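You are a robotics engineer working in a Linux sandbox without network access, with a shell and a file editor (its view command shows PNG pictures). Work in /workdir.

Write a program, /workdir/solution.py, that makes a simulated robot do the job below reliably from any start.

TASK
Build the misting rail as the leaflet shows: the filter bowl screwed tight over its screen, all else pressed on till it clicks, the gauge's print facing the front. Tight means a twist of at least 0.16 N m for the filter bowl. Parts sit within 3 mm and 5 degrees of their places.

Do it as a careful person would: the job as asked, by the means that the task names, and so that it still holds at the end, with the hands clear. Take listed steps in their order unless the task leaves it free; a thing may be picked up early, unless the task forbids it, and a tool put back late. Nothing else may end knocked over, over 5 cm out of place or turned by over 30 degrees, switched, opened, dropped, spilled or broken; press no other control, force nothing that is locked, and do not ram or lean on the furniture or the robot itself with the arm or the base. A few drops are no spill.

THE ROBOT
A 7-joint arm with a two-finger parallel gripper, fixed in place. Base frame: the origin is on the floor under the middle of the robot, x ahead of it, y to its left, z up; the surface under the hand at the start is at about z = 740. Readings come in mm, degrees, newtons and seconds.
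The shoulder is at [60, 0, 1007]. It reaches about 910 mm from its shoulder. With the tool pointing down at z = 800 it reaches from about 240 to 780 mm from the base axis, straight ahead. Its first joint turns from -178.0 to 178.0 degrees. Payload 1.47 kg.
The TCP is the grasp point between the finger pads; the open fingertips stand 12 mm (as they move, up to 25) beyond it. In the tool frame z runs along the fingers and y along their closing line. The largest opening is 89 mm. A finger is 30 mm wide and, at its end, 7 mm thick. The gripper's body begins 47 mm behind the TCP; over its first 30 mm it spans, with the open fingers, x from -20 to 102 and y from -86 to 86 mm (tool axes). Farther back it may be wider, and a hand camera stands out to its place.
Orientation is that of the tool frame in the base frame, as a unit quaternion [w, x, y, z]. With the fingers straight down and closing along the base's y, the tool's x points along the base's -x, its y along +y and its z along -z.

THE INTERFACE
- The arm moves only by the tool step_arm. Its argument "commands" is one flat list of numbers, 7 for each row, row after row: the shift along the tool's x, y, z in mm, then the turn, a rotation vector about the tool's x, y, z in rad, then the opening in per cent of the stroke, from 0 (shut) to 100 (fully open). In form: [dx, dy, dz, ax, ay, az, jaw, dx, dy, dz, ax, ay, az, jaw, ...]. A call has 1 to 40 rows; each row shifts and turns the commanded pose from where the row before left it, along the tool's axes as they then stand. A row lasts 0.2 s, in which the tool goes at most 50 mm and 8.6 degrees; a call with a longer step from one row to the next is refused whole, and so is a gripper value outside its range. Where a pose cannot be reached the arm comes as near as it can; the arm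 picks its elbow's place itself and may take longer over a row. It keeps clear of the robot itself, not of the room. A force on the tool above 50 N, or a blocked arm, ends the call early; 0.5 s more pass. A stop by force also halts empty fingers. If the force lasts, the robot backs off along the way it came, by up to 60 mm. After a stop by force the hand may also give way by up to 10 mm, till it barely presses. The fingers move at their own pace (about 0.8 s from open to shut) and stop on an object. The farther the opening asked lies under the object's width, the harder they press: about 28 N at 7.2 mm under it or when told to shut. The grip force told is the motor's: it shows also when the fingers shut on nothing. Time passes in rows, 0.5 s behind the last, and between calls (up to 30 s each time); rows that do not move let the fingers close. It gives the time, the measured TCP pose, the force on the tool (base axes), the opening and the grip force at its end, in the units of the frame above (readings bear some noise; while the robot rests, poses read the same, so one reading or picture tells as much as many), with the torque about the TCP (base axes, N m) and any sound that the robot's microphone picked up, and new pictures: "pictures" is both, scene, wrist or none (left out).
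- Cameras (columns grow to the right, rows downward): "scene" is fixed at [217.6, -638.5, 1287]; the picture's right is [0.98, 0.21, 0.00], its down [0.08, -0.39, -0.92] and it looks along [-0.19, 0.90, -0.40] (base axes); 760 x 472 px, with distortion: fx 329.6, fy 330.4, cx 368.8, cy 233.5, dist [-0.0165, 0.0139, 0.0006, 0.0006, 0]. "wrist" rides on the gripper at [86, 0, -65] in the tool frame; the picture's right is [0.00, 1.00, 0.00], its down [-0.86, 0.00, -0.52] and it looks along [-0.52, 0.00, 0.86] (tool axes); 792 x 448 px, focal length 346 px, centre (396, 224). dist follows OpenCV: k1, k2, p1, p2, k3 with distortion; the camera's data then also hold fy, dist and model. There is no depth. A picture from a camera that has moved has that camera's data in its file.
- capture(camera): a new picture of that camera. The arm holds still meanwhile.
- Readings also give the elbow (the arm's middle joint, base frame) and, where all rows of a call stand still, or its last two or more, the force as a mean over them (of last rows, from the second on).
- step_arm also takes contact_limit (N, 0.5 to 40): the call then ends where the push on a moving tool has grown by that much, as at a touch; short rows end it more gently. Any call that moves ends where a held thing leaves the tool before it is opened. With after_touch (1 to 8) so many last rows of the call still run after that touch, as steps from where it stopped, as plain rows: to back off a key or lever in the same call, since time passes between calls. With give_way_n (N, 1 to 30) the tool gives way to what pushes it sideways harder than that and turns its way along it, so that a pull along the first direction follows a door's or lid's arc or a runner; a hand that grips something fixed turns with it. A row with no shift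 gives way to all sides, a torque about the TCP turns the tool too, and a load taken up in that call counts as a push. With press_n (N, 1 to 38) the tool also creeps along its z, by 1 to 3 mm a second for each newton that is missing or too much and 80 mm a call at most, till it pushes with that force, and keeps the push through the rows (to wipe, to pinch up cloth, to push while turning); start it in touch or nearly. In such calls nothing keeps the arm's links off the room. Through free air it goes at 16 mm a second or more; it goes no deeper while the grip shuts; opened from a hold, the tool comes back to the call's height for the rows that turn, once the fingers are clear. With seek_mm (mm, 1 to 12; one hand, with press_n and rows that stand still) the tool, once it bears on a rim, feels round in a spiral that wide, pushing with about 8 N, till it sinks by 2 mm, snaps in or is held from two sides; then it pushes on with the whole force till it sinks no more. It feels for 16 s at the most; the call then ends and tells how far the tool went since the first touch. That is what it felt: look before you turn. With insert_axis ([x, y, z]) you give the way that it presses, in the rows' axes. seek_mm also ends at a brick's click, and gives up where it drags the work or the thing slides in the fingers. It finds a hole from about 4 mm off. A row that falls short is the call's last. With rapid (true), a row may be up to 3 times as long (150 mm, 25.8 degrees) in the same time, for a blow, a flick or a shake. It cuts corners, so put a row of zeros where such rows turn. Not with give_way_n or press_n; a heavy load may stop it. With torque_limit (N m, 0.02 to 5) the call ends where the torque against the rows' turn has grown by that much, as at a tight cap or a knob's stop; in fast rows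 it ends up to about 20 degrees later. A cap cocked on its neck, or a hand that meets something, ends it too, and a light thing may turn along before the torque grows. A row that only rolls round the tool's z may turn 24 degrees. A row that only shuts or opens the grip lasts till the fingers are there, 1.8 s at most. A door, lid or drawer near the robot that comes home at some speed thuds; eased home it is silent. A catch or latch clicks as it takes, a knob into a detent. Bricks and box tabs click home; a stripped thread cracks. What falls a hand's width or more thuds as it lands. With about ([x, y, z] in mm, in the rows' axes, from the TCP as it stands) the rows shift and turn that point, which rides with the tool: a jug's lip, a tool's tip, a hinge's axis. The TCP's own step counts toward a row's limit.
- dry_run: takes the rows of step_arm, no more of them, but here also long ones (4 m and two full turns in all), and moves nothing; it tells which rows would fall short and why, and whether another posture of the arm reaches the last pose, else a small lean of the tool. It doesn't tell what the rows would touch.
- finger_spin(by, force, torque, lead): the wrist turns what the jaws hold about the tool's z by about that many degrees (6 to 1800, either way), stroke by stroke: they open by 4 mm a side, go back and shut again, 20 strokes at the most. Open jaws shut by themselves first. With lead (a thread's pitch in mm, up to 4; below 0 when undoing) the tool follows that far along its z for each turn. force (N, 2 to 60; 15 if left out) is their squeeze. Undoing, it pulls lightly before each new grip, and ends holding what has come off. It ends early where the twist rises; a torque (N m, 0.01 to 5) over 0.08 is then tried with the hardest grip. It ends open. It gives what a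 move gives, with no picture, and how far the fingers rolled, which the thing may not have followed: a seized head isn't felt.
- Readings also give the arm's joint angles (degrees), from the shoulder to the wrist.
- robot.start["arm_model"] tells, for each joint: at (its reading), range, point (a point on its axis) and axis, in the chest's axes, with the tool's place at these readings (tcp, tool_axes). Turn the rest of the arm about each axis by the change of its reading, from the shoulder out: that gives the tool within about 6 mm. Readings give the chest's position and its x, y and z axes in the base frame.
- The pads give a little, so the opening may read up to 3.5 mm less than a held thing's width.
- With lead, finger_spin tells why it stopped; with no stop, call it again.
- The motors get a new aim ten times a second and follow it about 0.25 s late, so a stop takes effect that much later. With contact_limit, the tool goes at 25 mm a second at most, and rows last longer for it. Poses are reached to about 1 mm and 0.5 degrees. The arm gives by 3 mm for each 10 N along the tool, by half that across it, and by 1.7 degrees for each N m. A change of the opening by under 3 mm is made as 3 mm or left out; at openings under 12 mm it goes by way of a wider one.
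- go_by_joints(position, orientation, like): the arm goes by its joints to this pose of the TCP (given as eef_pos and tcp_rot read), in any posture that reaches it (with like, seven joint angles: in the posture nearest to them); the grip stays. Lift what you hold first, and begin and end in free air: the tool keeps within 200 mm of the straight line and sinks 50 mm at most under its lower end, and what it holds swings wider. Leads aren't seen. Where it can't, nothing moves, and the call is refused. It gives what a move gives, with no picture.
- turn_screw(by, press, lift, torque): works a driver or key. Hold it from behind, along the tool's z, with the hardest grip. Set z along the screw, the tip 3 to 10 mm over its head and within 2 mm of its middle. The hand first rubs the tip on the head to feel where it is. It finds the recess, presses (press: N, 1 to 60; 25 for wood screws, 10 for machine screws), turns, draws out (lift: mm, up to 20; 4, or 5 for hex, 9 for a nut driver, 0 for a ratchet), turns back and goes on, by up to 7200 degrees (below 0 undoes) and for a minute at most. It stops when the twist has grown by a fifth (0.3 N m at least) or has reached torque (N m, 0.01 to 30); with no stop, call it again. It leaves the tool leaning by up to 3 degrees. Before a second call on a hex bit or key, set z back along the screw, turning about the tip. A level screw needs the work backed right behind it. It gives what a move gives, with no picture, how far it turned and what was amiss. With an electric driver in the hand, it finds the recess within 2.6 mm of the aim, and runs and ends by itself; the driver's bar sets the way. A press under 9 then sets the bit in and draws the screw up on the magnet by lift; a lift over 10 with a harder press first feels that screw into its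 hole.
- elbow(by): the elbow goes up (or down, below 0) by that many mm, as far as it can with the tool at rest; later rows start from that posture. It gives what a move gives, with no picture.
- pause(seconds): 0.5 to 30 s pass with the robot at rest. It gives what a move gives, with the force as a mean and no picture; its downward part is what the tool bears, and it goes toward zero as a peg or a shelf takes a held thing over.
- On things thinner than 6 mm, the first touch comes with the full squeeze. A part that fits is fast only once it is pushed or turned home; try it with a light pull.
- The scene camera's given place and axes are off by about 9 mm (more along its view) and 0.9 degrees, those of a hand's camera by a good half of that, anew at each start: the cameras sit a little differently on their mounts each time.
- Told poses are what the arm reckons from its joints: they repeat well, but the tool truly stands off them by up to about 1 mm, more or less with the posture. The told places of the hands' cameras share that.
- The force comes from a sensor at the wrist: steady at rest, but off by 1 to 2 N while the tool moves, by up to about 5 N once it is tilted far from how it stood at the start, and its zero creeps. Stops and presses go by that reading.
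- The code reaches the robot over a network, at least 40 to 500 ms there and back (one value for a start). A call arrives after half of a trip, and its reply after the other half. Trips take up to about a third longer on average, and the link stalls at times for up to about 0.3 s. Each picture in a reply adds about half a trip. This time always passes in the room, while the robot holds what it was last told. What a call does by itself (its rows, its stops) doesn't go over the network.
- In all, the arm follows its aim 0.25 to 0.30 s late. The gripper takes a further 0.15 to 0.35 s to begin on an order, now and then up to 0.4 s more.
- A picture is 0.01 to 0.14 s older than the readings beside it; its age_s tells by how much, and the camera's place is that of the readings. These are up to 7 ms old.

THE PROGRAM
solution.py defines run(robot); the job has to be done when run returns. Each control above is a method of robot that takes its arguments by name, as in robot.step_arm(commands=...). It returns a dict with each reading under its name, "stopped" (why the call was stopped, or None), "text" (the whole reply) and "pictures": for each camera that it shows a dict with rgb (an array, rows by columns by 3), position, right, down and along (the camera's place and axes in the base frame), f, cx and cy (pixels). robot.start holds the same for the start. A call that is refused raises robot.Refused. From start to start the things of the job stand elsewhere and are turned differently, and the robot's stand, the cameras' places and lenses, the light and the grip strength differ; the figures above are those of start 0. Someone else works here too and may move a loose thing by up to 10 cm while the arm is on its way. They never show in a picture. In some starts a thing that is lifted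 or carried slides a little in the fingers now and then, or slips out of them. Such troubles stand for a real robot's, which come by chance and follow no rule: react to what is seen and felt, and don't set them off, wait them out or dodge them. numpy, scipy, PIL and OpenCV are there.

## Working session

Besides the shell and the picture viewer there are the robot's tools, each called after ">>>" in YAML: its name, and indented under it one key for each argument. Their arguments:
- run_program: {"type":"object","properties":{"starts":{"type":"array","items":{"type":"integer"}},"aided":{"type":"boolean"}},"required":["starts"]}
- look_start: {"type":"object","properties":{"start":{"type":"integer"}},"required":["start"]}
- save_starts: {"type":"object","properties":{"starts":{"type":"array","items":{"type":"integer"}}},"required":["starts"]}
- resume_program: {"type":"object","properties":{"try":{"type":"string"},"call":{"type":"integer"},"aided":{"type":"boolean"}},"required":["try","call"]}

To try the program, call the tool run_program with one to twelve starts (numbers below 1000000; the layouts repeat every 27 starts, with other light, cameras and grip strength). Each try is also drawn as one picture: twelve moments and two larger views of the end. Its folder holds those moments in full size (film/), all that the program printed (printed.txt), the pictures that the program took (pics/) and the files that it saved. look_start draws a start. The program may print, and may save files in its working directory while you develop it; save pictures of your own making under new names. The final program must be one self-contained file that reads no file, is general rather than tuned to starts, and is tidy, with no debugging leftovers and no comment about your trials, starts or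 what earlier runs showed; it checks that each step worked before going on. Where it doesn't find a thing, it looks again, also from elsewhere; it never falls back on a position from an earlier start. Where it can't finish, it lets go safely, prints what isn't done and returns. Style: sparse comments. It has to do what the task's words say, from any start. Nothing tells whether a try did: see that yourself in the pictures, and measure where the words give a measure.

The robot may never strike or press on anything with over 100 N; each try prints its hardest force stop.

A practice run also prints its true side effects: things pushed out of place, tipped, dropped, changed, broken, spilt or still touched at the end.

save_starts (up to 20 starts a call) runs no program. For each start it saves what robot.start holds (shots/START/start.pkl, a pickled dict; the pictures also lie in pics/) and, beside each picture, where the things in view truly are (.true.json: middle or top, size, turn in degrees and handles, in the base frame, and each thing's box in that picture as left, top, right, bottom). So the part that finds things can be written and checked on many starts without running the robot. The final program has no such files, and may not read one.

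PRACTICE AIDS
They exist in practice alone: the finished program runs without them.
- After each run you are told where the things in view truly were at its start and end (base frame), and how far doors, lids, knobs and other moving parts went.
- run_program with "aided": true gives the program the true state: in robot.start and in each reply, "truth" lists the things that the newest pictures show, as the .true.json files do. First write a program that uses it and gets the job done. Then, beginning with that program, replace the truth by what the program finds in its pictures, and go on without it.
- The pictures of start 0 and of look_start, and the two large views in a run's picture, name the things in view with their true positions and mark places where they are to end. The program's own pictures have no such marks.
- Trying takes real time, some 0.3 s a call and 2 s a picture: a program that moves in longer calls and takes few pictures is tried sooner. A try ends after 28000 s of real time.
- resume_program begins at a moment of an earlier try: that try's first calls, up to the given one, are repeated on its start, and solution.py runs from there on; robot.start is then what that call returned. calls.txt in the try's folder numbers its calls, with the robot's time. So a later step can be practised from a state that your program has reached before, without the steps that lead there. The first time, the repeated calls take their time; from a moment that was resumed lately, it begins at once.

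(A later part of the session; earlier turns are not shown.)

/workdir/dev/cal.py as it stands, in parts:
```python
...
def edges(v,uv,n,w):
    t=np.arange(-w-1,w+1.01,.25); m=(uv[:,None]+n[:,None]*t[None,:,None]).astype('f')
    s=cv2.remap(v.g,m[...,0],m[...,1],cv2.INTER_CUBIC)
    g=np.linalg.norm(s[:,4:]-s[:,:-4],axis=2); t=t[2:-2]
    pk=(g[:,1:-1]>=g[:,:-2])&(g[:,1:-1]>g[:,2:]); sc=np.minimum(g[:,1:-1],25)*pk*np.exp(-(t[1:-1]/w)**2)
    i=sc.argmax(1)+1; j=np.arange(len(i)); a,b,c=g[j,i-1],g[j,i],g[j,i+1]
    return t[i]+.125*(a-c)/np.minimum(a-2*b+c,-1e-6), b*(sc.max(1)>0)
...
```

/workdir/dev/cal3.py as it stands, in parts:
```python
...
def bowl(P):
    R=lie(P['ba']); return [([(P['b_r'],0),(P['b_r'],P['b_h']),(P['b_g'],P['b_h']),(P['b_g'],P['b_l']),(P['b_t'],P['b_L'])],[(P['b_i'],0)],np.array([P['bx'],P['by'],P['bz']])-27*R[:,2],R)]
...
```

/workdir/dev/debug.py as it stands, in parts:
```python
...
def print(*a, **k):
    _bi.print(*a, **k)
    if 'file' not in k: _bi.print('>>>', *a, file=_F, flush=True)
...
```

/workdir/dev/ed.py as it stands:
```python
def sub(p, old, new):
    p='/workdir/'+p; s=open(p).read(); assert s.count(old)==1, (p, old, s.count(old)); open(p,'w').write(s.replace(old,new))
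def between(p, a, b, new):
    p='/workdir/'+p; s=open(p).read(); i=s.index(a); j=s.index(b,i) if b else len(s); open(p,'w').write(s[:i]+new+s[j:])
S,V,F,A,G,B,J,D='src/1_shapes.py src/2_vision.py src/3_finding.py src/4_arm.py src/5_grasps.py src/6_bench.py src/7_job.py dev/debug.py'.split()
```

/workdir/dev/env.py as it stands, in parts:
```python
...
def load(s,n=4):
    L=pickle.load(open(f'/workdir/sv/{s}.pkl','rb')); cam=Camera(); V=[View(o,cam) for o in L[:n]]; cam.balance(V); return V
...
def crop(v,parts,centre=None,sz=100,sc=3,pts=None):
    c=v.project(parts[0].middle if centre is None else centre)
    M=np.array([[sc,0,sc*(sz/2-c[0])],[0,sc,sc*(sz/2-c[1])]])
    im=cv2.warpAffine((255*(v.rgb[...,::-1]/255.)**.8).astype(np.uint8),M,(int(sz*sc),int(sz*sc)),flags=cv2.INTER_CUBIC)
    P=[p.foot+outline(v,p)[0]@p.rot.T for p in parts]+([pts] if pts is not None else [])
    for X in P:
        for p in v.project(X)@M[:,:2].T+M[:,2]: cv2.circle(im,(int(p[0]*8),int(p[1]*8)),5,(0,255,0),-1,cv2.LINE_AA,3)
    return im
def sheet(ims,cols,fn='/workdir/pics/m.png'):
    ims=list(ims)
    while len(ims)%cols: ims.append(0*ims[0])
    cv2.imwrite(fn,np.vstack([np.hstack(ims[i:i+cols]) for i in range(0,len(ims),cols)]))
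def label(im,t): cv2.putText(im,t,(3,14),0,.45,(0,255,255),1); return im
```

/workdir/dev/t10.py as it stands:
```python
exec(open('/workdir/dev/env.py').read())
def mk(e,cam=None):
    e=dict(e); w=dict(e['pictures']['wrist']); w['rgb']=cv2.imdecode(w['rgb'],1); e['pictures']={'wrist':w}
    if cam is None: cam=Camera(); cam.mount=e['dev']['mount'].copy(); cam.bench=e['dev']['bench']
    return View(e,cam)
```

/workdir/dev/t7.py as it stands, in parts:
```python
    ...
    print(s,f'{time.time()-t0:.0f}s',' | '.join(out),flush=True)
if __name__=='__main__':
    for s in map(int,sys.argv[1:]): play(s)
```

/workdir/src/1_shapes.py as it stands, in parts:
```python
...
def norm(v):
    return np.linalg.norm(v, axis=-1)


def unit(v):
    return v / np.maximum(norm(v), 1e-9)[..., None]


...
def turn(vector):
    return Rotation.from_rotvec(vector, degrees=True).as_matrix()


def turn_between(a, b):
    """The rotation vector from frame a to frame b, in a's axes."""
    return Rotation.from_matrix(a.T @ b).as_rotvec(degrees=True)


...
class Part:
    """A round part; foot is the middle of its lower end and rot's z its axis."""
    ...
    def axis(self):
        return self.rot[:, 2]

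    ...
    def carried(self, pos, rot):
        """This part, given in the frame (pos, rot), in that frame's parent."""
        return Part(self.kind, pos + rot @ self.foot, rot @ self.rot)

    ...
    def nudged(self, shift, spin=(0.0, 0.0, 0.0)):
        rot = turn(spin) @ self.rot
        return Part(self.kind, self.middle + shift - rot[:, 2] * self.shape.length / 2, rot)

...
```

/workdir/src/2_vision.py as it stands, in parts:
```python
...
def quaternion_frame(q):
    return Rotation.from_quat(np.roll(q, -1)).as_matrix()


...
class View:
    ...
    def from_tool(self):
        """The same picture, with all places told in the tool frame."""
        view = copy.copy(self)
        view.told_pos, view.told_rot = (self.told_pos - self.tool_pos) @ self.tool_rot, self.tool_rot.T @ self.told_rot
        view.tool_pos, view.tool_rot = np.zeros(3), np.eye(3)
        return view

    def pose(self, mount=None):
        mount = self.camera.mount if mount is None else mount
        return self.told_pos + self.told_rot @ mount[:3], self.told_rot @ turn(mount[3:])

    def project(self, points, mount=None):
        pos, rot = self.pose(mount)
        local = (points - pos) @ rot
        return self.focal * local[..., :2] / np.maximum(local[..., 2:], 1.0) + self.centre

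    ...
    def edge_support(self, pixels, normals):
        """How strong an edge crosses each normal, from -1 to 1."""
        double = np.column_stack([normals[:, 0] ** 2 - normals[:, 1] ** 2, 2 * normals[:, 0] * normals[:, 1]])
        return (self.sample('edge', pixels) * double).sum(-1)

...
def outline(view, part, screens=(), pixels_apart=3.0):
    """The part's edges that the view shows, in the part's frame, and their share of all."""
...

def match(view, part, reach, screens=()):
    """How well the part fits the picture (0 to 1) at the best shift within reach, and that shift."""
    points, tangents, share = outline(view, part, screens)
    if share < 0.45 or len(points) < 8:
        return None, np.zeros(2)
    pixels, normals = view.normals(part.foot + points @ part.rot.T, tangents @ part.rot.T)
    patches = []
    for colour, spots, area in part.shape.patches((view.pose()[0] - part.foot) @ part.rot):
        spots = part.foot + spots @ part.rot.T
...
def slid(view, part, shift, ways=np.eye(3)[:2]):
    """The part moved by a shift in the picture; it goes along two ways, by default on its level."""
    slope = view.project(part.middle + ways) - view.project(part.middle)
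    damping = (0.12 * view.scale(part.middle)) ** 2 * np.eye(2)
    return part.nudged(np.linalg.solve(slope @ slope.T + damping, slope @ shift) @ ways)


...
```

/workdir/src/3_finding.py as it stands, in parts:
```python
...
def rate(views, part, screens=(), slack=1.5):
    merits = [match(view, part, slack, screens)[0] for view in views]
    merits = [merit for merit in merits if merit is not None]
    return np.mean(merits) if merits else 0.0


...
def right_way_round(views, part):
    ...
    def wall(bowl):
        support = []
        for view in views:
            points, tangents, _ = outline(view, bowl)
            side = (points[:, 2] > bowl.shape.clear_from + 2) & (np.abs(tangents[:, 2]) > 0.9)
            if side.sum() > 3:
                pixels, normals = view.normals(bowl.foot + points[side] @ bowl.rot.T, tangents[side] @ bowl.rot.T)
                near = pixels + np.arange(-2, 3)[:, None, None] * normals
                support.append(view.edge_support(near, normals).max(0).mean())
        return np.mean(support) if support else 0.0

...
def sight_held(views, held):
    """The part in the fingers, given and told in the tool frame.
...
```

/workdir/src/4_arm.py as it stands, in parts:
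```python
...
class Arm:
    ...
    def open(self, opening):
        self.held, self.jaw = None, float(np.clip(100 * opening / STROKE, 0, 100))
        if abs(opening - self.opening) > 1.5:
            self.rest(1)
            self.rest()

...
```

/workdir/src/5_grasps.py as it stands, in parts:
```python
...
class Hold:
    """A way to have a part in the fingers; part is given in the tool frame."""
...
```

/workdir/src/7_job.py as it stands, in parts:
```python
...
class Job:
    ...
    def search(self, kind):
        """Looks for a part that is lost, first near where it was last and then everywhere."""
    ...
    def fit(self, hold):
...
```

View /workdir/pics/m.png

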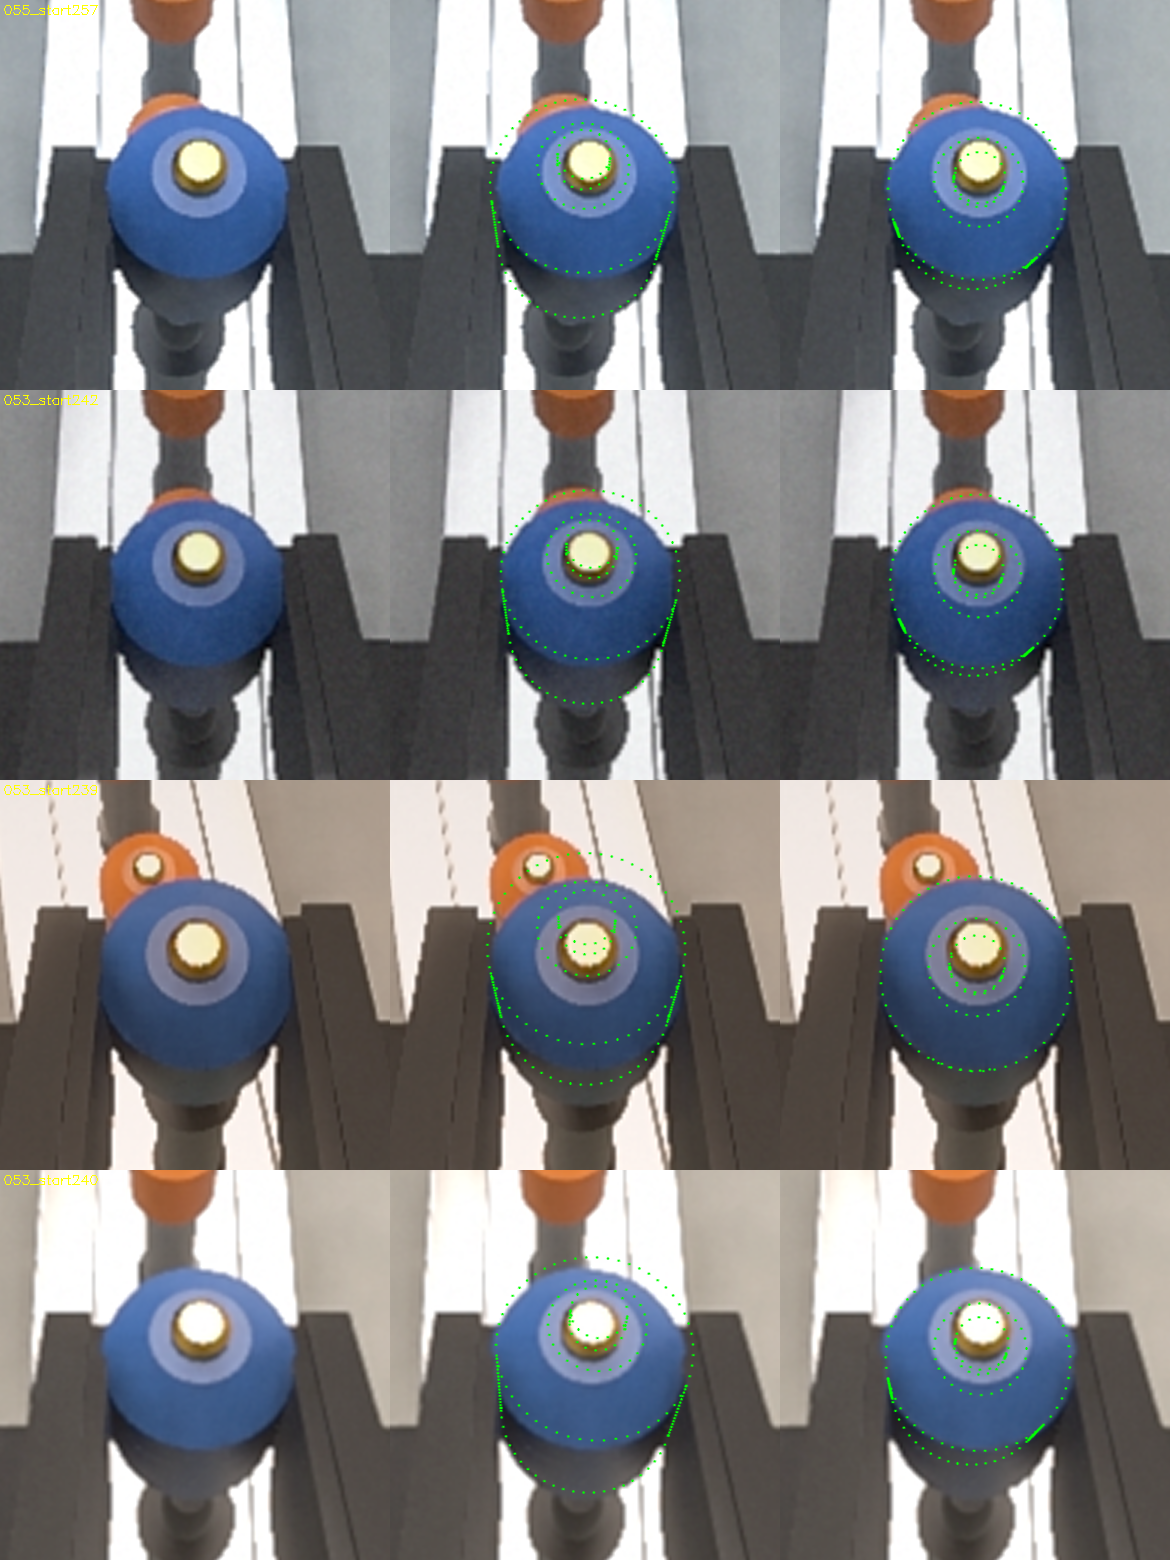

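```bash
cd /workdir && grep -l "sight_held" dev/*.py; grep -c TRUTH runs/0[2345]*/log.txt | grep -v ":0" | tr '\n' ' ' | cut -c1-1500; echo; grep -hE "held #.* n1" runs/0[45]*/log.txt | python3 -c "
import sys,re,numpy as np
n=0;k=0
for l in sys.stdin:
    m=re.search(r'dmid\(tool\) \[(.*)\] tip (.*)',l); n+=1
    if np.linalg.norm(np.array(m[1].split(),float))>2.8 or abs(float(m[2]))>3: k+=1
print(n,k)"
```

```text
dev/debug.py
dev/t28.py
runs/022_start21/log.txt:7 runs/022_start35/log.txt:17 runs/023_start21/log.txt:20 runs/023_start35/log.txt:9 runs/025_start0/log.txt:35 runs/025_start1/log.txt:1 runs/025_start2/log.txt:15 runs/025_start4/log.txt:19 runs/025_start5/log.txt:22 runs/025_start6/log.txt:23 runs/026_start0/log.txt:18 runs/026_start1/log.txt:16 runs/026_start10/log.txt:20 runs/026_start7/log.txt:17 runs/026_start8/log.txt:17 runs/026_start9/log.txt:21 runs/027_start11/log.txt:15 runs/027_start12/log.txt:19 runs/027_start13/log.txt:23 runs/027_start14/log.txt:17 runs/027_start15/log.txt:16 runs/027_start16/log.txt:16 runs/028_start17/log.txt:16 runs/028_start18/log.txt:20 runs/028_start19/log.txt:20 runs/028_start20/log.txt:18 runs/028_start22/log.txt:17 runs/028_start23/log.txt:17 runs/029_start19/log.txt:18 runs/029_start24/log.txt:18 runs/029_start25/log.txt:14 runs/029_start26/log.txt:16 runs/029_start3/log.txt:15 runs/029_start35/log.txt:20 runs/030_start14/log.txt:11 runs/030_start18/log.txt:11 runs/030_start26/log.txt:12 runs/030_start4/log.txt:12 runs/030_start8/log.txt:11 runs/032_start0/log.txt:8 runs/032_start18/log.txt:13 runs/032_start4/log.txt:8 runs/032_start8/log.txt:9 runs/036_start0/log.txt:19 runs/036_start18/log.txt:9 runs/036_start4/log.txt:10 runs/036_start8/log.txt:20 runs/037_start18/log.txt:25 runs/037_start19/log.txt:8 runs/037_start2/log.txt:12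 runs/037_start4/log.txt:18 runs/038_start13/log.txt:25 runs/038_start19/log.txt:8 runs/038_start2/log.txt:12 runs/038_start3/log.

1287 20
```

```bash
cd /workdir && cat > dev/h0.py <<'EOF'
# builds the in-hand test set
exec(open('/workdir/dev/t10.py').read())
import re
out=[]
for d in sorted(glob.glob('/workdir/runs/0[2345]*')):
    try: L=pickle.load(open(d+'/L.pkl','rb')); log=open(d+'/log.txt').read()
    except Exception as e: continue
    odd={}
    for m in re.finditer(r'held #(\d+) n1 m[\d.]+ dmid\(tool\) \[(.*)\] tip (.*)',log):
        odd[int(m[1])]=(np.linalg.norm(np.array(m[2].split(),float))>2.8 or abs(float(m[3]))>3)
    for i,e in enumerate(L):
        if not e['dev'].get('held') or i not in odd: continue
        h=Part(*e['dev']['held']); T=e.get('truth'); t=None
        if T:
            T=T['things'] if isinstance(T,dict) else T; T=[t for t in T if t['name']==h.kind]
            w=h.carried(np.array(e['eef_pos']),quaternion_frame(e['tcp_rot']))
            if T: t=min(T,key=lambda t:norm(np.array(t['centre'])-w.middle)); t=t if norm(np.array(t['centre'])-w.middle)<25 else None
        if t or odd[i] or ('nozzle' in h.kind and len(out)%3==0):
            e={k:v for k,v in e.items() if k in('pictures','dev','eef_pos','tcp_rot','gripper_width')}
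            out.append((d[-12:],i,e,t,odd[i]))
print(len(out),sum(o[3] is not None for o in out),sum(o[4] for o in out))
n=0
for r,i,e,t,odd in out:
    h=Part(*e['dev']['held']); R=quaternion_frame(e['tcp_rot']); w=h.carried(np.array(e['eef_pos']),R)
    if t:
        d=(np.array(t['centre'])-w.middle)@R; dt=t['tilt']-np.degrees(np.arccos(np.clip(w.axis[2],-1,1)))
        if norm(d)>3 or abs(dt)>3 or odd: print(r,i,h.kind,d.round(1),round(dt),odd)
    elif odd: print(r,i,h.kind,'no truth')
pickle.dump(out,open('/tmp/held.pkl','wb'))
EOF
python3 dev/h0.py; ls -la /tmp/held.pkl
```

```text
109 85 20
/041_start11 144 short riser [-1.9  1.1 -3.6] 1 False
/041_start11 210 orange nozzle [-1.1 -0.6  0.3] 1 True
/041_start22 38 pressure gauge [ 2.8 -1.1 -0.1] 1 False
044_start203 52 blue nozzle no truth
/045_start17 43 filter screen [-1.3  0.2  0.9] 179 False
045_start202 27 filter screen [-0.7 -0.3  2. ] 178 False
045_start202 28 filter screen [0.7 0.  2.7] 178 False
045_start204 53 filter bowl [-1.3  0.3  1.4] 0 True
045_start205 31 filter screen [-1.1 -0.2 -0.2] 177 True
045_start205 33 filter screen [ 3.2  0.9 -1.2] 175 False
s/045_start3 30 filter screen [0.3 0.4 1.1] 179 False
s/045_start3 31 filter screen [-0.7 -0.4  0.3] 179 False
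s/045_start7 27 filter screen [-0.6  0.1 -0.5] 180 False
046_start208 79 orange nozzle no truth
046_start210 33 filter bowl no truth
046_start210 62 blue nozzle no truth
046_start212 52 blue nozzle no truth
049_start235 41 pressure gauge no truth
050_start220 41 orange nozzle no truth
052_start231 63 orange nozzle no truth
052_start238 62 blue nozzle no truth
053_start239 22 filter screen no truth
053_start239 66 blue nozzle no truth
053_start240 53 blue nozzle no truth
053_start242 48 blue nozzle no truth
054_start252 26 filter bowl no truth
054_start252 30 filter bowl no truth
055_start257 61 blue nozzle no truth
056_start261 70 blue nozzle no truth
-rw-r--r-- 1 agent agent 52255394 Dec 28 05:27 /tmp/held.pkl
```

```bash
cd /workdir && cat > dev/h1.py <<'EOF'
exec(open('/workdir/dev/t10.py').read())
def evidence(view,part):
    points,tangents,_=outline(view,part)
    world,along=part.foot+points@part.rot.T,tangents@part.rot.T
    pixels,normals=view.normals(world,along)
    length=norm(view.project(world+along)-pixels)
    near=pixels+np.arange(-1,2)[:,None,None]*normals
    return view.edge_support(near,normals).max(0)@length
def both(view,held):
    views,closing=[view],np.array([0.,1,0]); ray=unit(held.middle-view.pose()[0]); ways=np.array([closing,np.cross(closing,ray),ray])
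    def refined(start, spread):
        def moved(x): return start.nudged(x[:3] @ ways, x[3] * closing)
        return moved(fit(views, lambda x: ([moved(x)], None), spread, (2.5, 2, 1.5)))
    def worth(guess):
        change = np.abs([*ways @ (guess.middle - held.middle), norm(turn_between(held.rot, guess.rot))])
        return rate(views, guess) - change @ [0.02, 0.005, 0.008, 0.25 / held.shape.length]
    def shifted(start, reach): return max((slid(view, start, match(view, start, reach)[1], ways[:2]) for view in views), key=worth)
    steady = refined(shifted(held, 2), (1, 1, 1e-3, 1e-3))
    slips = [shifted(held.nudged(depth * ray, tip * closing), 10) for depth in (-4, 0, 4, 8) for tip in (-36, -24, -12, 0, 12, 24, 36)]
    slipped = max((refined(guess, (1, 1, 1, 2)) for guess in sorted(slips, key=worth)[-3:]), key=worth)
    level = max((refined(guess, (1, 1, 1, 2)) for guess in sorted(slips[3::7], key=worth)[-1:]), key=worth)
    return steady,slipped,level,worth
if __name__=='__main__':
    ims=[]
    for r,i,e,t,odd in pickle.load(open('/tmp/held.pkl','rb')):
        if not odd: continue
        v=mk(e).from_tool(); h=Part(*e['dev']['held']); a,b,c,worth=both(v,h)
        print(r,i,h.kind,'lean',round(Hold(h,0).lean),'d',(b.middle-h.middle).round(1),'tip',round(norm(turn_between(h.rot,b.rot))),'worth %.2f %.2f %.2f'%(worth(a),worth(b),worth(c)),'ev %.0f %.0f %.0f'%(evidence(v,a),evidence(v,b),evidence(v,c)))
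        sz=130 if 'nozzle' in h.kind else 260
        ims+=[label(crop(v,[a],b.middle,sz=sz,sc=260/sz),f'{r} {i}'),crop(v,[b],b.middle,sz=sz,sc=260/sz)]
    sheet(ims,6)
EOF
python3 dev/h1.py
```

```text
/041_start11 210 orange nozzle lean 75 d [4.3 0.1 4.6] tip 1 worth 0.37 0.44 0.44 ev 340 215 215
044_start203 52 blue nozzle lean 60 d [-2.8  0.4  3.3] tip 13 worth 0.51 0.62 0.52 ev 320 242 320
045_start204 53 filter bowl lean 60 d [-2.3 -0.5  1.7] tip 0 worth 0.51 0.57 0.57 ev 449 492 492
045_start205 31 filter screen lean 75 d [-3.9 -0.5  1.3] tip 1 worth 0.47 0.57 0.57 ev 246 279 279
046_start208 79 orange nozzle lean 60 d [-3.1 -0.7  2.4] tip 13 worth 0.44 0.52 0.45 ev 350 251 350
046_start210 33 filter bowl lean 60 d [-3.1 -0.8  1.8] tip 0 worth 0.51 0.56 0.56 ev 426 504 504
046_start210 62 blue nozzle lean 75 d [-1.9  1.5 -1.4] tip 11 worth 0.38 0.43 0.38 ev 297 304 286
046_start212 52 blue nozzle lean 60 d [-2.7 -1.   3.2] tip 12 worth 0.48 0.63 0.48 ev 343 236 350
049_start235 41 pressure gauge lean 0 d [0.8 0.4 6.8] tip 1 worth 0.36 0.59 0.59 ev 116 275 275
050_start220 41 orange nozzle lean 60 d [-4.4  0.1  0.9] tip 1 worth 0.52 0.50 0.50 ev 303 308 308
052_start231 63 orange nozzle lean 75 d [-2.2  0.4 -2.2] tip 3 worth 0.40 0.48 0.48 ev 177 337 337
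052_start238 62 blue nozzle lean 90 d [-3.1  0.9 -1.4] tip 1 worth 0.57 0.58 0.57 ev 236 280 277
053_start239 22 filter screen lean 0 d [-0.9  0.3  4.6] tip 0 worth 0.30 0.42 0.42 ev 172 266 266
053_start239 66 blue nozzle lean 60 d [-4.   0.   2.1] tip 12 worth 0.49 0.62 0.50 ev 325 222 322
053_start240 53 blue nozzle lean 60 d [-4.9 -0.3  6. ] tip 12 worth 0.46 0.53 0.48 ev 327 233 321
053_start242 48 blue nozzle lean 60 d [-2.6 -0.3  3.6] tip 13 worth 0.48 0.62 0.49 ev 304 233 303
054_start252 26 filter bowl lean -45 d [-2.9  0.4  2. ] tip 1 worth 0.52 0.59 0.59 ev 371 411 411
054_start252 30 filter bowl lean 60 d [-2.   0.2  2.2] tip 0 worth 0.51 0.56 0.56 ev 415 448 448
055_start257 61 blue nozzle lean 60 d [-2.3  0.7  3.5] tip 12 worth 0.52 0.61 0.53 ev 320 258 323
056_start261 70 blue nozzle lean 90 d [-0.9  0.2 -0.9] tip 9 worth 0.46 0.54 0.46 ev 228 300 234
```

View /workdir/pics/m.png

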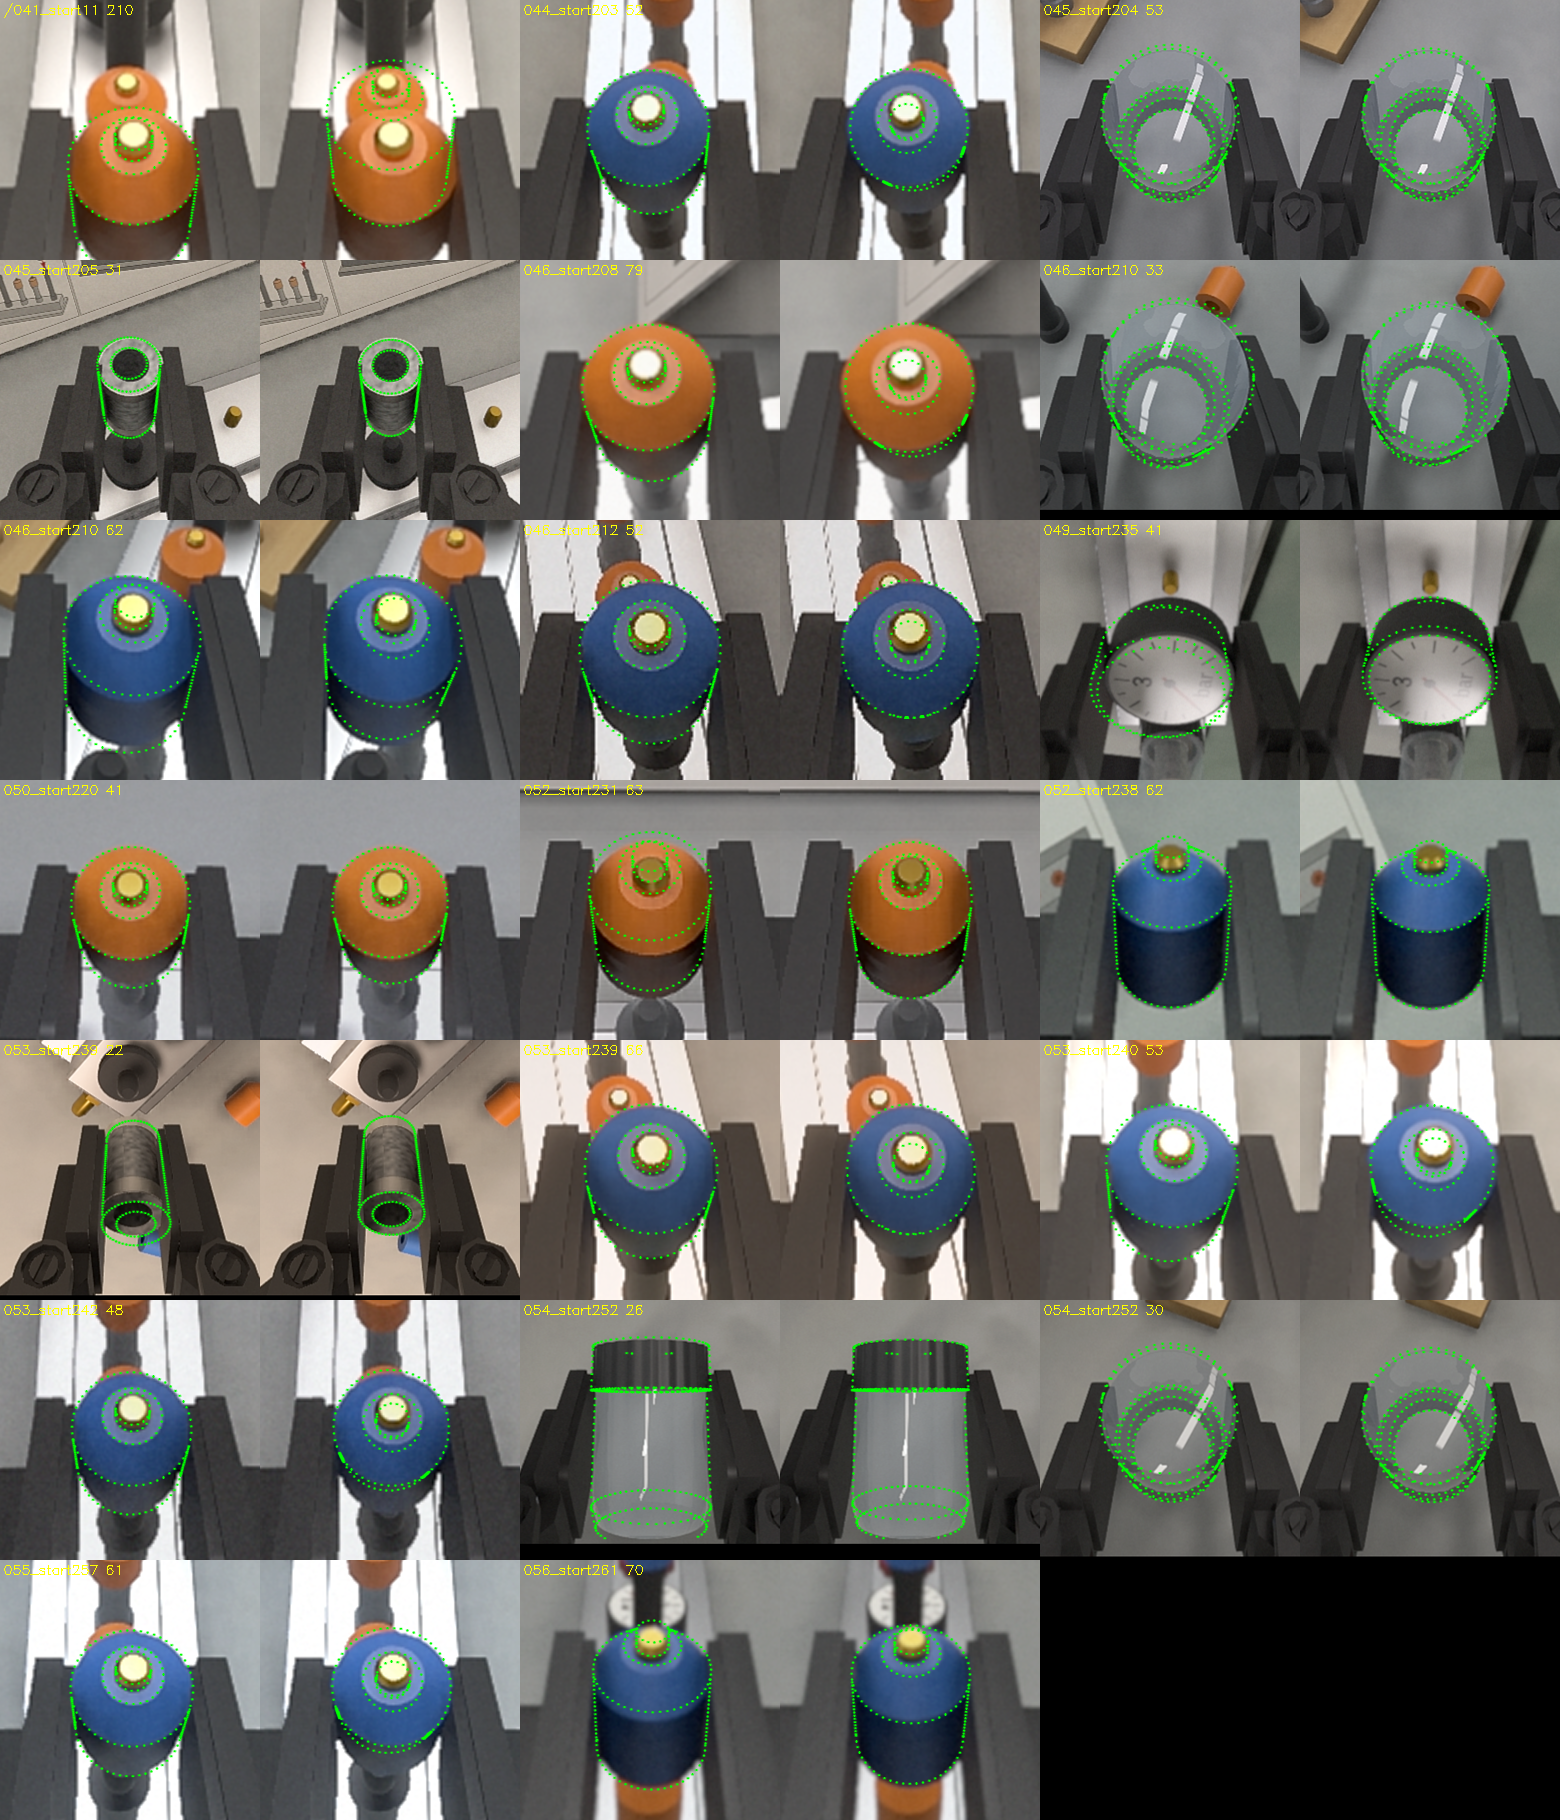

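```bash
cd /workdir && cat > dev/h2.py <<'EOF'
exec(open('/workdir/dev/t10.py').read())
old=sight_held
def extent(view,part):
    points,tangents,_=outline(view,part)
    world,along=part.foot+points@part.rot.T,tangents@part.rot.T
    pixels,normals=view.normals(world,along)
    length=norm(view.project(world+along)-pixels)
    near=pixels+np.arange(-1,2)[:,None,None]*normals
    return view.edge_support(near,normals).max(0)@length, length.sum()
def make(mix):
  def new(views, held):
    views, closing = [view.from_tool() for view in views], np.array([0.0, 1.0, 0.0])
    ray = unit(held.middle - views[0].pose()[0])
    ways = np.array([closing, np.cross(closing, ray), ray])
    full=sum(extent(v,held)[1] for v in views)
    def refined(start, spread):
        def moved(x):
            return start.nudged(x[:3] @ ways, x[3] * closing)
        return moved(fit(views, lambda x: ([moved(x)], None), spread, (2.5, 2, 1.5)))
    def worth(guess):
        change = np.abs([*ways @ (guess.middle - held.middle), norm(turn_between(held.rot, guess.rot))])
        ev=sum(extent(v,guess)[0] for v in views)/full
        return (1-mix)*rate(views, guess)+mix*ev - change @ [0.02, 0.005, 0.008, 0.25 / held.shape.length]
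    def shifted(start, reach):
        return max((slid(view, start, match(view, start, reach)[1], ways[:2]) for view in views), key=worth)
    steady = refined(shifted(held, 2), (1, 1, 1e-3, 1e-3))
    slips = [shifted(held.nudged(depth * ray, tip * closing), 10)
             for depth in (-4, 0, 4, 8) for tip in (-36, -24, -12, 0, 12, 24, 36)]
    slipped = max((refined(guess, (1, 1, 1, 2)) for guess in sorted(slips, key=worth)[-3:]), key=worth)
    best = slipped if worth(slipped) > worth(steady) + 0.05 else steady
    return best if rate(views, best) > 0.33 else held
  return new
if __name__=='__main__':
    part=int(sys.argv[1]); rng=np.random.default_rng(part); res=[]; t0=time.time()
    items=pickle.load(open('/tmp/held.pkl','rb'))[part::2]
    for r,i,e,t,odd in items:
        if time.time()-t0>530: break
        v=mk(e); h=Part(*e['dev']['held']); ref=make(0.6)([v],h)
        if odd: print(r,i,h.kind,[ (f([v],h).middle-h.middle).round(1).tolist()+[round(norm(turn_between(h.rot,f([v],h).rot)))] for f in (make(.5),make(.7))])
        for mode in ('slide','tip'):
            shift=np.array([rng.uniform(-3,3),0,rng.uniform(-6,1)]) if mode=='slide' else 0.0
            tip=rng.choice([-1,1])*rng.uniform(6,22) if mode=='tip' else 0
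            R=turn(np.array([0,tip,0.])); prior=ref.carried(np.zeros(3),R).nudged(shift) if mode=='slide' else ref.nudged(0.0,np.array([0,tip,0.]))
            row=[]
            for f in (old,make(.5),make(.7)):
                s=f([v],prior); d=s.foot-ref.foot; row+=[norm(d-ref.axis*(d@ref.axis)),np.degrees(np.arccos(np.clip(s.axis@ref.axis,-1,1)))]
            res.append((h.kind,mode,row))
    pickle.dump(res,open(f'/tmp/h2_{part}.pkl','wb'))
EOF
(python3 dev/h2.py 0 > /tmp/a.txt 2>&1 & python3 dev/h2.py 1 > /tmp/b.txt 2>&1; wait); cat /tmp/a.txt /tmp/b.txt; python3 - <<'EOF'
import pickle,numpy as np
np.set_printoptions(precision=1,suppress=True)
R=pickle.load(open('/tmp/h2_0.pkl','rb'))+pickle.load(open('/tmp/h2_1.pkl','rb'))
for mode in ('slide','tip'):
    for k in ('screen','bowl','valve','gauge','riser','nozzle'):
        a=np.array([r[2] for r in R if k in r[0] and r[1]==mode])
        if len(a): print(mode,k,len(a),'mean',a.mean(0),'bad',(a>[2.5,6]*3).sum(0))
EOF
```

```text
/041_start11 210 orange nozzle [[-1.0, 0.5, -1.0, 0], [-1.0, 0.5, -1.0, 0]]
044_start203 52 blue nozzle [[-0.8, 0.5, -0.7, 0], [-0.8, 0.5, -0.7, 0]]
046_start208 79 orange nozzle [[-1.4, -0.7, -1.2, 0], [-1.4, -0.7, -1.2, 0]]
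046_start210 33 filter bowl [[-0.5, -0.8, -0.5, 0], [-0.5, -0.8, -0.5, 0]]
049_start235 41 pressure gauge [[0.8, 0.4, 6.8, 1], [0.8, 0.4, 6.8, 1]]
050_start220 41 orange nozzle [[-2.3, 0.3, -1.9, 0], [-2.3, 0.3, -1.9, 0]]
053_start239 22 filter screen [[2.5, 0.7, 2.2, 1], [2.5, 0.7, 2.2, 1]]
053_start239 66 blue nozzle [[-1.8, -0.0, -1.6, 0], [-1.8, -0.0, -1.6, 0]]
054_start252 26 filter bowl [[-2.9, 0.4, 2.0, 1], [-0.6, 0.7, -0.6, 0]]
055_start257 61 blue nozzle [[-0.5, 0.6, -0.4, 0], [-0.5, 0.6, -0.4, 0]]
045_start204 53 filter bowl [[-0.1, -0.1, -0.1, 0], [-0.1, -0.1, -0.1, 0]]
045_start205 31 filter screen [[-1.3, -0.1, -0.9, 2], [-1.3, -0.1, -0.9, 2]]
046_start210 62 blue nozzle [[-1.8, 1.4, -1.7, 0], [-1.8, 1.4, -1.7, 0]]
046_start212 52 blue nozzle [[-0.6, -1.0, -0.5, 0], [-0.6, -1.0, -0.5, 0]]
052_start231 63 orange nozzle [[-2.2, 0.4, -2.2, 3], [-2.2, 0.4, -2.2, 3]]
052_start238 62 blue nozzle [[-3.1, 0.9, -1.4, 1], [-3.1, 0.9, -1.4, 1]]
053_start240 53 blue nozzle [[-0.8, -0.7, -0.6, 0], [-0.8, -0.7, -0.6, 0]]
053_start242 48 blue nozzle [[-0.7, -0.4, -0.6, 0], [-0.7, -0.4, -0.6, 0]]
054_start252 30 filter bowl [[0.5, 0.2, 0.6, 0], [0.5, 0.2, 0.6, 0]]
056_start261 70 blue nozzle [[-0.9, 0.2, -0.9, 9], [-0.9, 0.2, -0.9, 9]]
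slide screen 16 mean [1.  0.2 1.  0.2 0.9 0.2] bad [1 0 1 0 0 0]
slide bowl 27 mean [0.7 0.2 0.6 0.2 0.6 0.1] bad [0 0 0 0 0 0]
slide valve 9 mean [0.7 0.2 0.8 0.2 0.8 0.2] bad [0 0 0 0 0 0]
slide gauge 12 mean [0.6 0.1 0.5 0.1 0.5 0.1] bad [0 0 0 0 0 0]
slide riser 18 mean [1.1 0.3 0.8 0.2 0.7 0.3] bad [2 0 1 0 1 0]
slide nozzle 27 mean [2.  3.2 0.8 0.3 1.  0.6] bad [8 7 2 0 3 1]
tip screen 16 mean [ 6.2 14.1  5.  12.3  4.   9.7] bad [14 13 12 11 10  8]
tip bowl 27 mean [2.2 4.9 2.2 4.8 2.  4.1] bad [6 9 6 8 6 7]
tip valve 9 mean [ 3.  11.9  3.  11.9  3.  11.9] bad [5 9 5 9 5 9]
tip gauge 12 mean [1.8 5.7 1.7 5.4 1.7 5.4] bad [1 7 1 6 1 6]
tip riser 18 mean [5.6 7.3 4.7 5.8 4.6 4.9] bad [ 9 11  9  8  9  6]
tip nozzle 27 mean [ 4.6 13.7  3.8 11.7  3.   9.1] bad [23 25 20 21 16 17]
```

```bash
cd /workdir && sed -i 's/def make(mix):/def make(mix,pen=0.25):/; s/0.25 \/ held.shape.length/pen \/ held.shape.length/; s/(old,make(.5),make(.7))/(make(.7,.14),make(.7,.07),make(1,.14))/; s/for f in (make(.5),make(.7))/for f in (make(.7,.14),make(.7,.07),make(1,.14))/' dev/h2.py && (python3 dev/h2.py 0 > /tmp/a.txt 2>&1 & python3 dev/h2.py 1 > /tmp/b.txt 2>&1; wait); cat /tmp/a.txt /tmp/b.txt; cat > dev/h3.py <<'EOF'
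import pickle,numpy as np
np.set_printoptions(precision=1,suppress=True)
R=pickle.load(open('/tmp/h2_0.pkl','rb'))+pickle.load(open('/tmp/h2_1.pkl','rb'))
for mode in ('slide','tip'):
    for k in ('screen','bowl','valve','gauge','riser','nozzle'):
        a=np.array([r[2] for r in R if k in r[0] and r[1]==mode])
        if len(a): print(mode,k,len(a),'mean',a.mean(0),'bad',(a>[2.5,6]*3).sum(0))
EOF
python3 dev/h3.py
```

```text
/041_start11 210 orange nozzle [[-1.0, 0.5, -1.0, 0], [-1.0, 0.5, -1.0, 0], [-1.0, 0.5, -1.0, 0]]
044_start203 52 blue nozzle [[-0.8, 0.5, -0.7, 0], [-0.8, 0.5, -0.7, 0], [-0.8, 0.5, -0.7, 0]]
046_start208 79 orange nozzle [[-1.4, -0.7, -1.2, 0], [-1.4, -0.7, -1.2, 0], [-1.4, -0.7, -1.2, 0]]
046_start210 33 filter bowl [[-0.5, -0.8, -0.5, 0], [-0.5, -0.8, -0.5, 0], [-0.5, -0.8, -0.5, 0]]
049_start235 41 pressure gauge [[0.8, 0.4, 6.8, 1], [0.8, 0.4, 6.8, 1], [0.8, 0.4, 6.8, 1]]
050_start220 41 orange nozzle [[-2.3, 0.3, -1.9, 0], [-2.3, 0.3, -1.9, 0], [-2.3, 0.3, -1.9, 0]]
053_start239 22 filter screen [[2.5, 0.7, 2.2, 1], [2.5, 0.7, 2.2, 1], [-0.9, 0.3, 4.6, 0]]
053_start239 66 blue nozzle [[-1.8, -0.0, -1.6, 0], [-1.8, -0.0, -1.6, 0], [-1.8, -0.0, -1.6, 0]]
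054_start252 26 filter bowl [[-0.6, 0.7, -0.6, 0], [-0.6, 0.7, -0.6, 0], [-0.6, 0.7, -0.6, 0]]
055_start257 61 blue nozzle [[-0.5, 0.6, -0.4, 0], [-0.5, 0.6, -0.4, 0], [-0.5, 0.6, -0.4, 0]]
045_start204 53 filter bowl [[-0.1, -0.1, -0.1, 0], [-0.1, -0.1, -0.1, 0], [-0.1, -0.1, -0.1, 0]]
045_start205 31 filter screen [[-1.3, -0.1, -0.9, 2], [-1.3, -0.1, -0.9, 2], [-1.3, -0.1, -0.9, 2]]
046_start210 62 blue nozzle [[-1.8, 1.1, -1.8, 2], [-1.8, 1.1, -1.8, 2], [-1.8, 1.1, -1.8, 2]]
046_start212 52 blue nozzle [[-0.6, -1.0, -0.5, 0], [-0.6, -1.0, -0.5, 0], [-0.6, -1.0, -0.5, 0]]
052_start231 63 orange nozzle [[-2.2, 0.4, -2.2, 3], [-2.2, 0.4, -2.2, 3], [-2.2, 0.4, -2.2, 3]]
052_start238 62 blue nozzle [[-3.1, 0.9, -1.4, 1], [-3.1, 0.9, -1.4, 1], [-3.1, 0.9, -1.4, 1]]
053_start240 53 blue nozzle [[-0.8, -0.7, -0.6, 0], [-0.8, -0.7, -0.6, 0], [-0.8, -0.7, -0.6, 0]]
053_start242 48 blue nozzle [[-0.7, -0.4, -0.6, 0], [-0.7, -0.4, -0.6, 0], [-0.7, -0.4, -0.6, 0]]
054_start252 30 filter bowl [[0.5, 0.2, 0.6, 0], [0.5, 0.2, 0.6, 0], [0.5, 0.2, 0.6, 0]]
056_start261 70 blue nozzle [[-0.9, 0.2, -0.9, 9], [-0.9, 0.2, -0.9, 9], [-0.9, 0.2, -0.9, 9]]
slide screen 16 mean [0.9 0.2 0.9 0.2 0.9 0.3] bad [0 0 0 0 0 0]
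slide bowl 27 mean [0.5 0.2 0.5 0.2 0.5 0.1] bad [0 0 0 0 0 0]
slide valve 9 mean [0.8 0.2 0.8 0.2 0.8 0.3] bad [0 0 0 0 0 0]
slide gauge 12 mean [0.5 0.1 0.5 0.2 0.5 0.1] bad [0 0 0 0 0 0]
slide riser 18 mean [0.6 0.3 0.6 0.3 0.6 0.3] bad [1 0 1 0 1 0]
slide nozzle 27 mean [0.8 0.7 0.8 0.7 0.8 0.7] bad [1 1 1 1 1 1]
tip screen 16 mean [2.3 5.1 2.  3.4 1.8 3.2] bad [7 5 6 3 4 2]
tip bowl 27 mean [1.2 2.6 1.1 2.4 1.4 3.1] bad [3 4 3 3 5 6]
tip valve 9 mean [2.2 7.9 1.4 3.9 2.1 7. ] bad [4 7 3 3 3 5]
tip gauge 12 mean [1.3 3.8 1.2 3.5 1.3 4.2] bad [0 4 0 3 1 5]
tip riser 18 mean [3.1 3.9 3.2 3.7 3.  3.6] bad [7 4 8 3 7 2]
tip nozzle 27 mean [1.4 4.  0.8 2.2 1.2 3.6] bad [7 8 3 4 6 7]
```

```bash
cd /workdir && python3 - <<'EOF'
exec(open('dev/ed.py').read())
sub(V,'''def match(view, part, reach, screens=()):''','''def traced(view, part, points, tangents, slack):
    """For points of a part's outline: the edge support within some pixels, and how long a mm of it looks."""
    world, along = part.foot + points @ part.rot.T, tangents @ part.rot.T
    pixels, normals = view.normals(world, along)
    near = pixels + np.arange(-slack, slack + 1)[:, None, None] * normals
    return view.edge_support(near, normals).max(0), norm(view.project(world + along) - pixels)


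def match(view, part, reach, screens=()):''')
sub(F,'''                pixels, normals = view.normals(bowl.foot + points[side] @ bowl.rot.T, tangents[side] @ bowl.rot.T)
                near = pixels + np.arange(-2, 3)[:, None, None] * normals
                support.append(view.edge_support(near, normals).max(0).mean())
''','''                support.append(traced(view, bowl, points[side], tangents[side], 2)[0].mean())
''')
sub(F,'''    def worth(guess):
        change = np.abs([*ways @ (guess.middle - held.middle), norm(turn_between(held.rot, guess.rot))])
        return rate(views, guess) - change @ [0.02, 0.005, 0.008, 0.25 / held.shape.length]
''','''    def edges(guess):
        return np.hstack([traced(view, guess, *outline(view, guess)[:2], 1) for view in views])

    def worth(guess):
        # A pose that hides its faint edges matches well, so the length of edge that it accounts for counts more.
        change = np.abs([*ways @ (guess.middle - held.middle), norm(turn_between(held.rot, guess.rot))])
        merit = 0.3 * rate(views, guess) + 0.7 * np.dot(*edges(guess)) / whole
        return merit - change @ [0.02, 0.005, 0.008, 0.09 / held.shape.length]
''')
sub(F,'''    steady = refined(shifted(held, 2), (1, 1, 1e-3, 1e-3))''','''    whole = edges(held)[1].sum() + 1
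    steady = refined(shifted(held, 2), (1, 1, 1e-3, 1e-3))''')
EOF
cat > dev/h4.py <<'EOF'
exec(open('/workdir/dev/t10.py').read())
import re
part=int(sys.argv[1]); t0=time.time(); n=0; out=[]
for d in sorted(glob.glob('/workdir/runs/05[2-6]*'))[::-1][part::2]:
    L=pickle.load(open(d+'/L.pkl','rb')); log=open(d+'/log.txt').read()
    for m in re.finditer(r'held #(\d+) n1 m[\d.]+ dmid\(tool\) \[(.*)\] tip (.*)',log):
        if time.time()-t0>550: break
        e=L[int(m[1])]; h=Part(*e['dev']['held']); s=sight_held([mk(e)],h); n+=1
        was=np.array(m[2].split(),float); tip=Hold(s,0).lean-Hold(h,0).lean
        if norm(s.middle-h.middle-was)>1.5 or abs(tip-float(m[3]))>2.5: print(d[-12:],m[1],h.kind,'lean',round(Hold(h,0).lean),'was',was,m[3],'now',(s.middle-h.middle).round(1),round(tip,1),flush=True)
print(n)
EOF
(python3 dev/h4.py 0 > /tmp/a.txt 2>&1 & python3 dev/h4.py 1 > /tmp/b.txt 2>&1; wait); cat /tmp/a.txt /tmp/b.txt
```

```text
054_start252 26 filter bowl lean -45 was [-2.9  0.4  2. ] -0.9 now [-0.6  0.7 -0.6] -0.0
054_start252 30 filter bowl lean 60 was [-2.   0.2  2.2] 0.2 now [0.5 0.2 0.6] 0.0
053_start242 48 blue nozzle lean 60 was [-2.6 -0.3  3.6] -12.9 now [-0.7 -0.4 -0.6] -0.0
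053_start240 53 blue nozzle lean 60 was [-4.9 -0.3  6. ] -12.1 now [-0.8 -0.7 -0.6] -0.0
052_start238 65 blue nozzle lean 90 was [-1.4 -0.5 -1.3] -0.0 now [-1.8 -0.4 -1.4] -3.0
052_start236 63 orange nozzle lean 75 was [ 1.2 -0.5  1. ] 0.0 now [-2.2 -0.4 -1.1] -1.0
324
055_start257 61 blue nozzle lean 60 was [-2.3  0.7  3.5] -12.3 now [-0.5  0.6 -0.4] -0.0
053_start239 22 filter screen lean 0 was [-0.9  0.3  4.6] -0.0 now [2.5 0.7 2.2] -0.8
053_start239 66 blue nozzle lean 60 was [-4.   0.   2.1] -12.1 now [-1.8 -0.  -1.6] -0.0
052_start237 24 filter screen lean 30 was [ 0.7 -0.5  0.6] -0.0 now [ 3.2 -0.5 -2.9] 0.1
288
```

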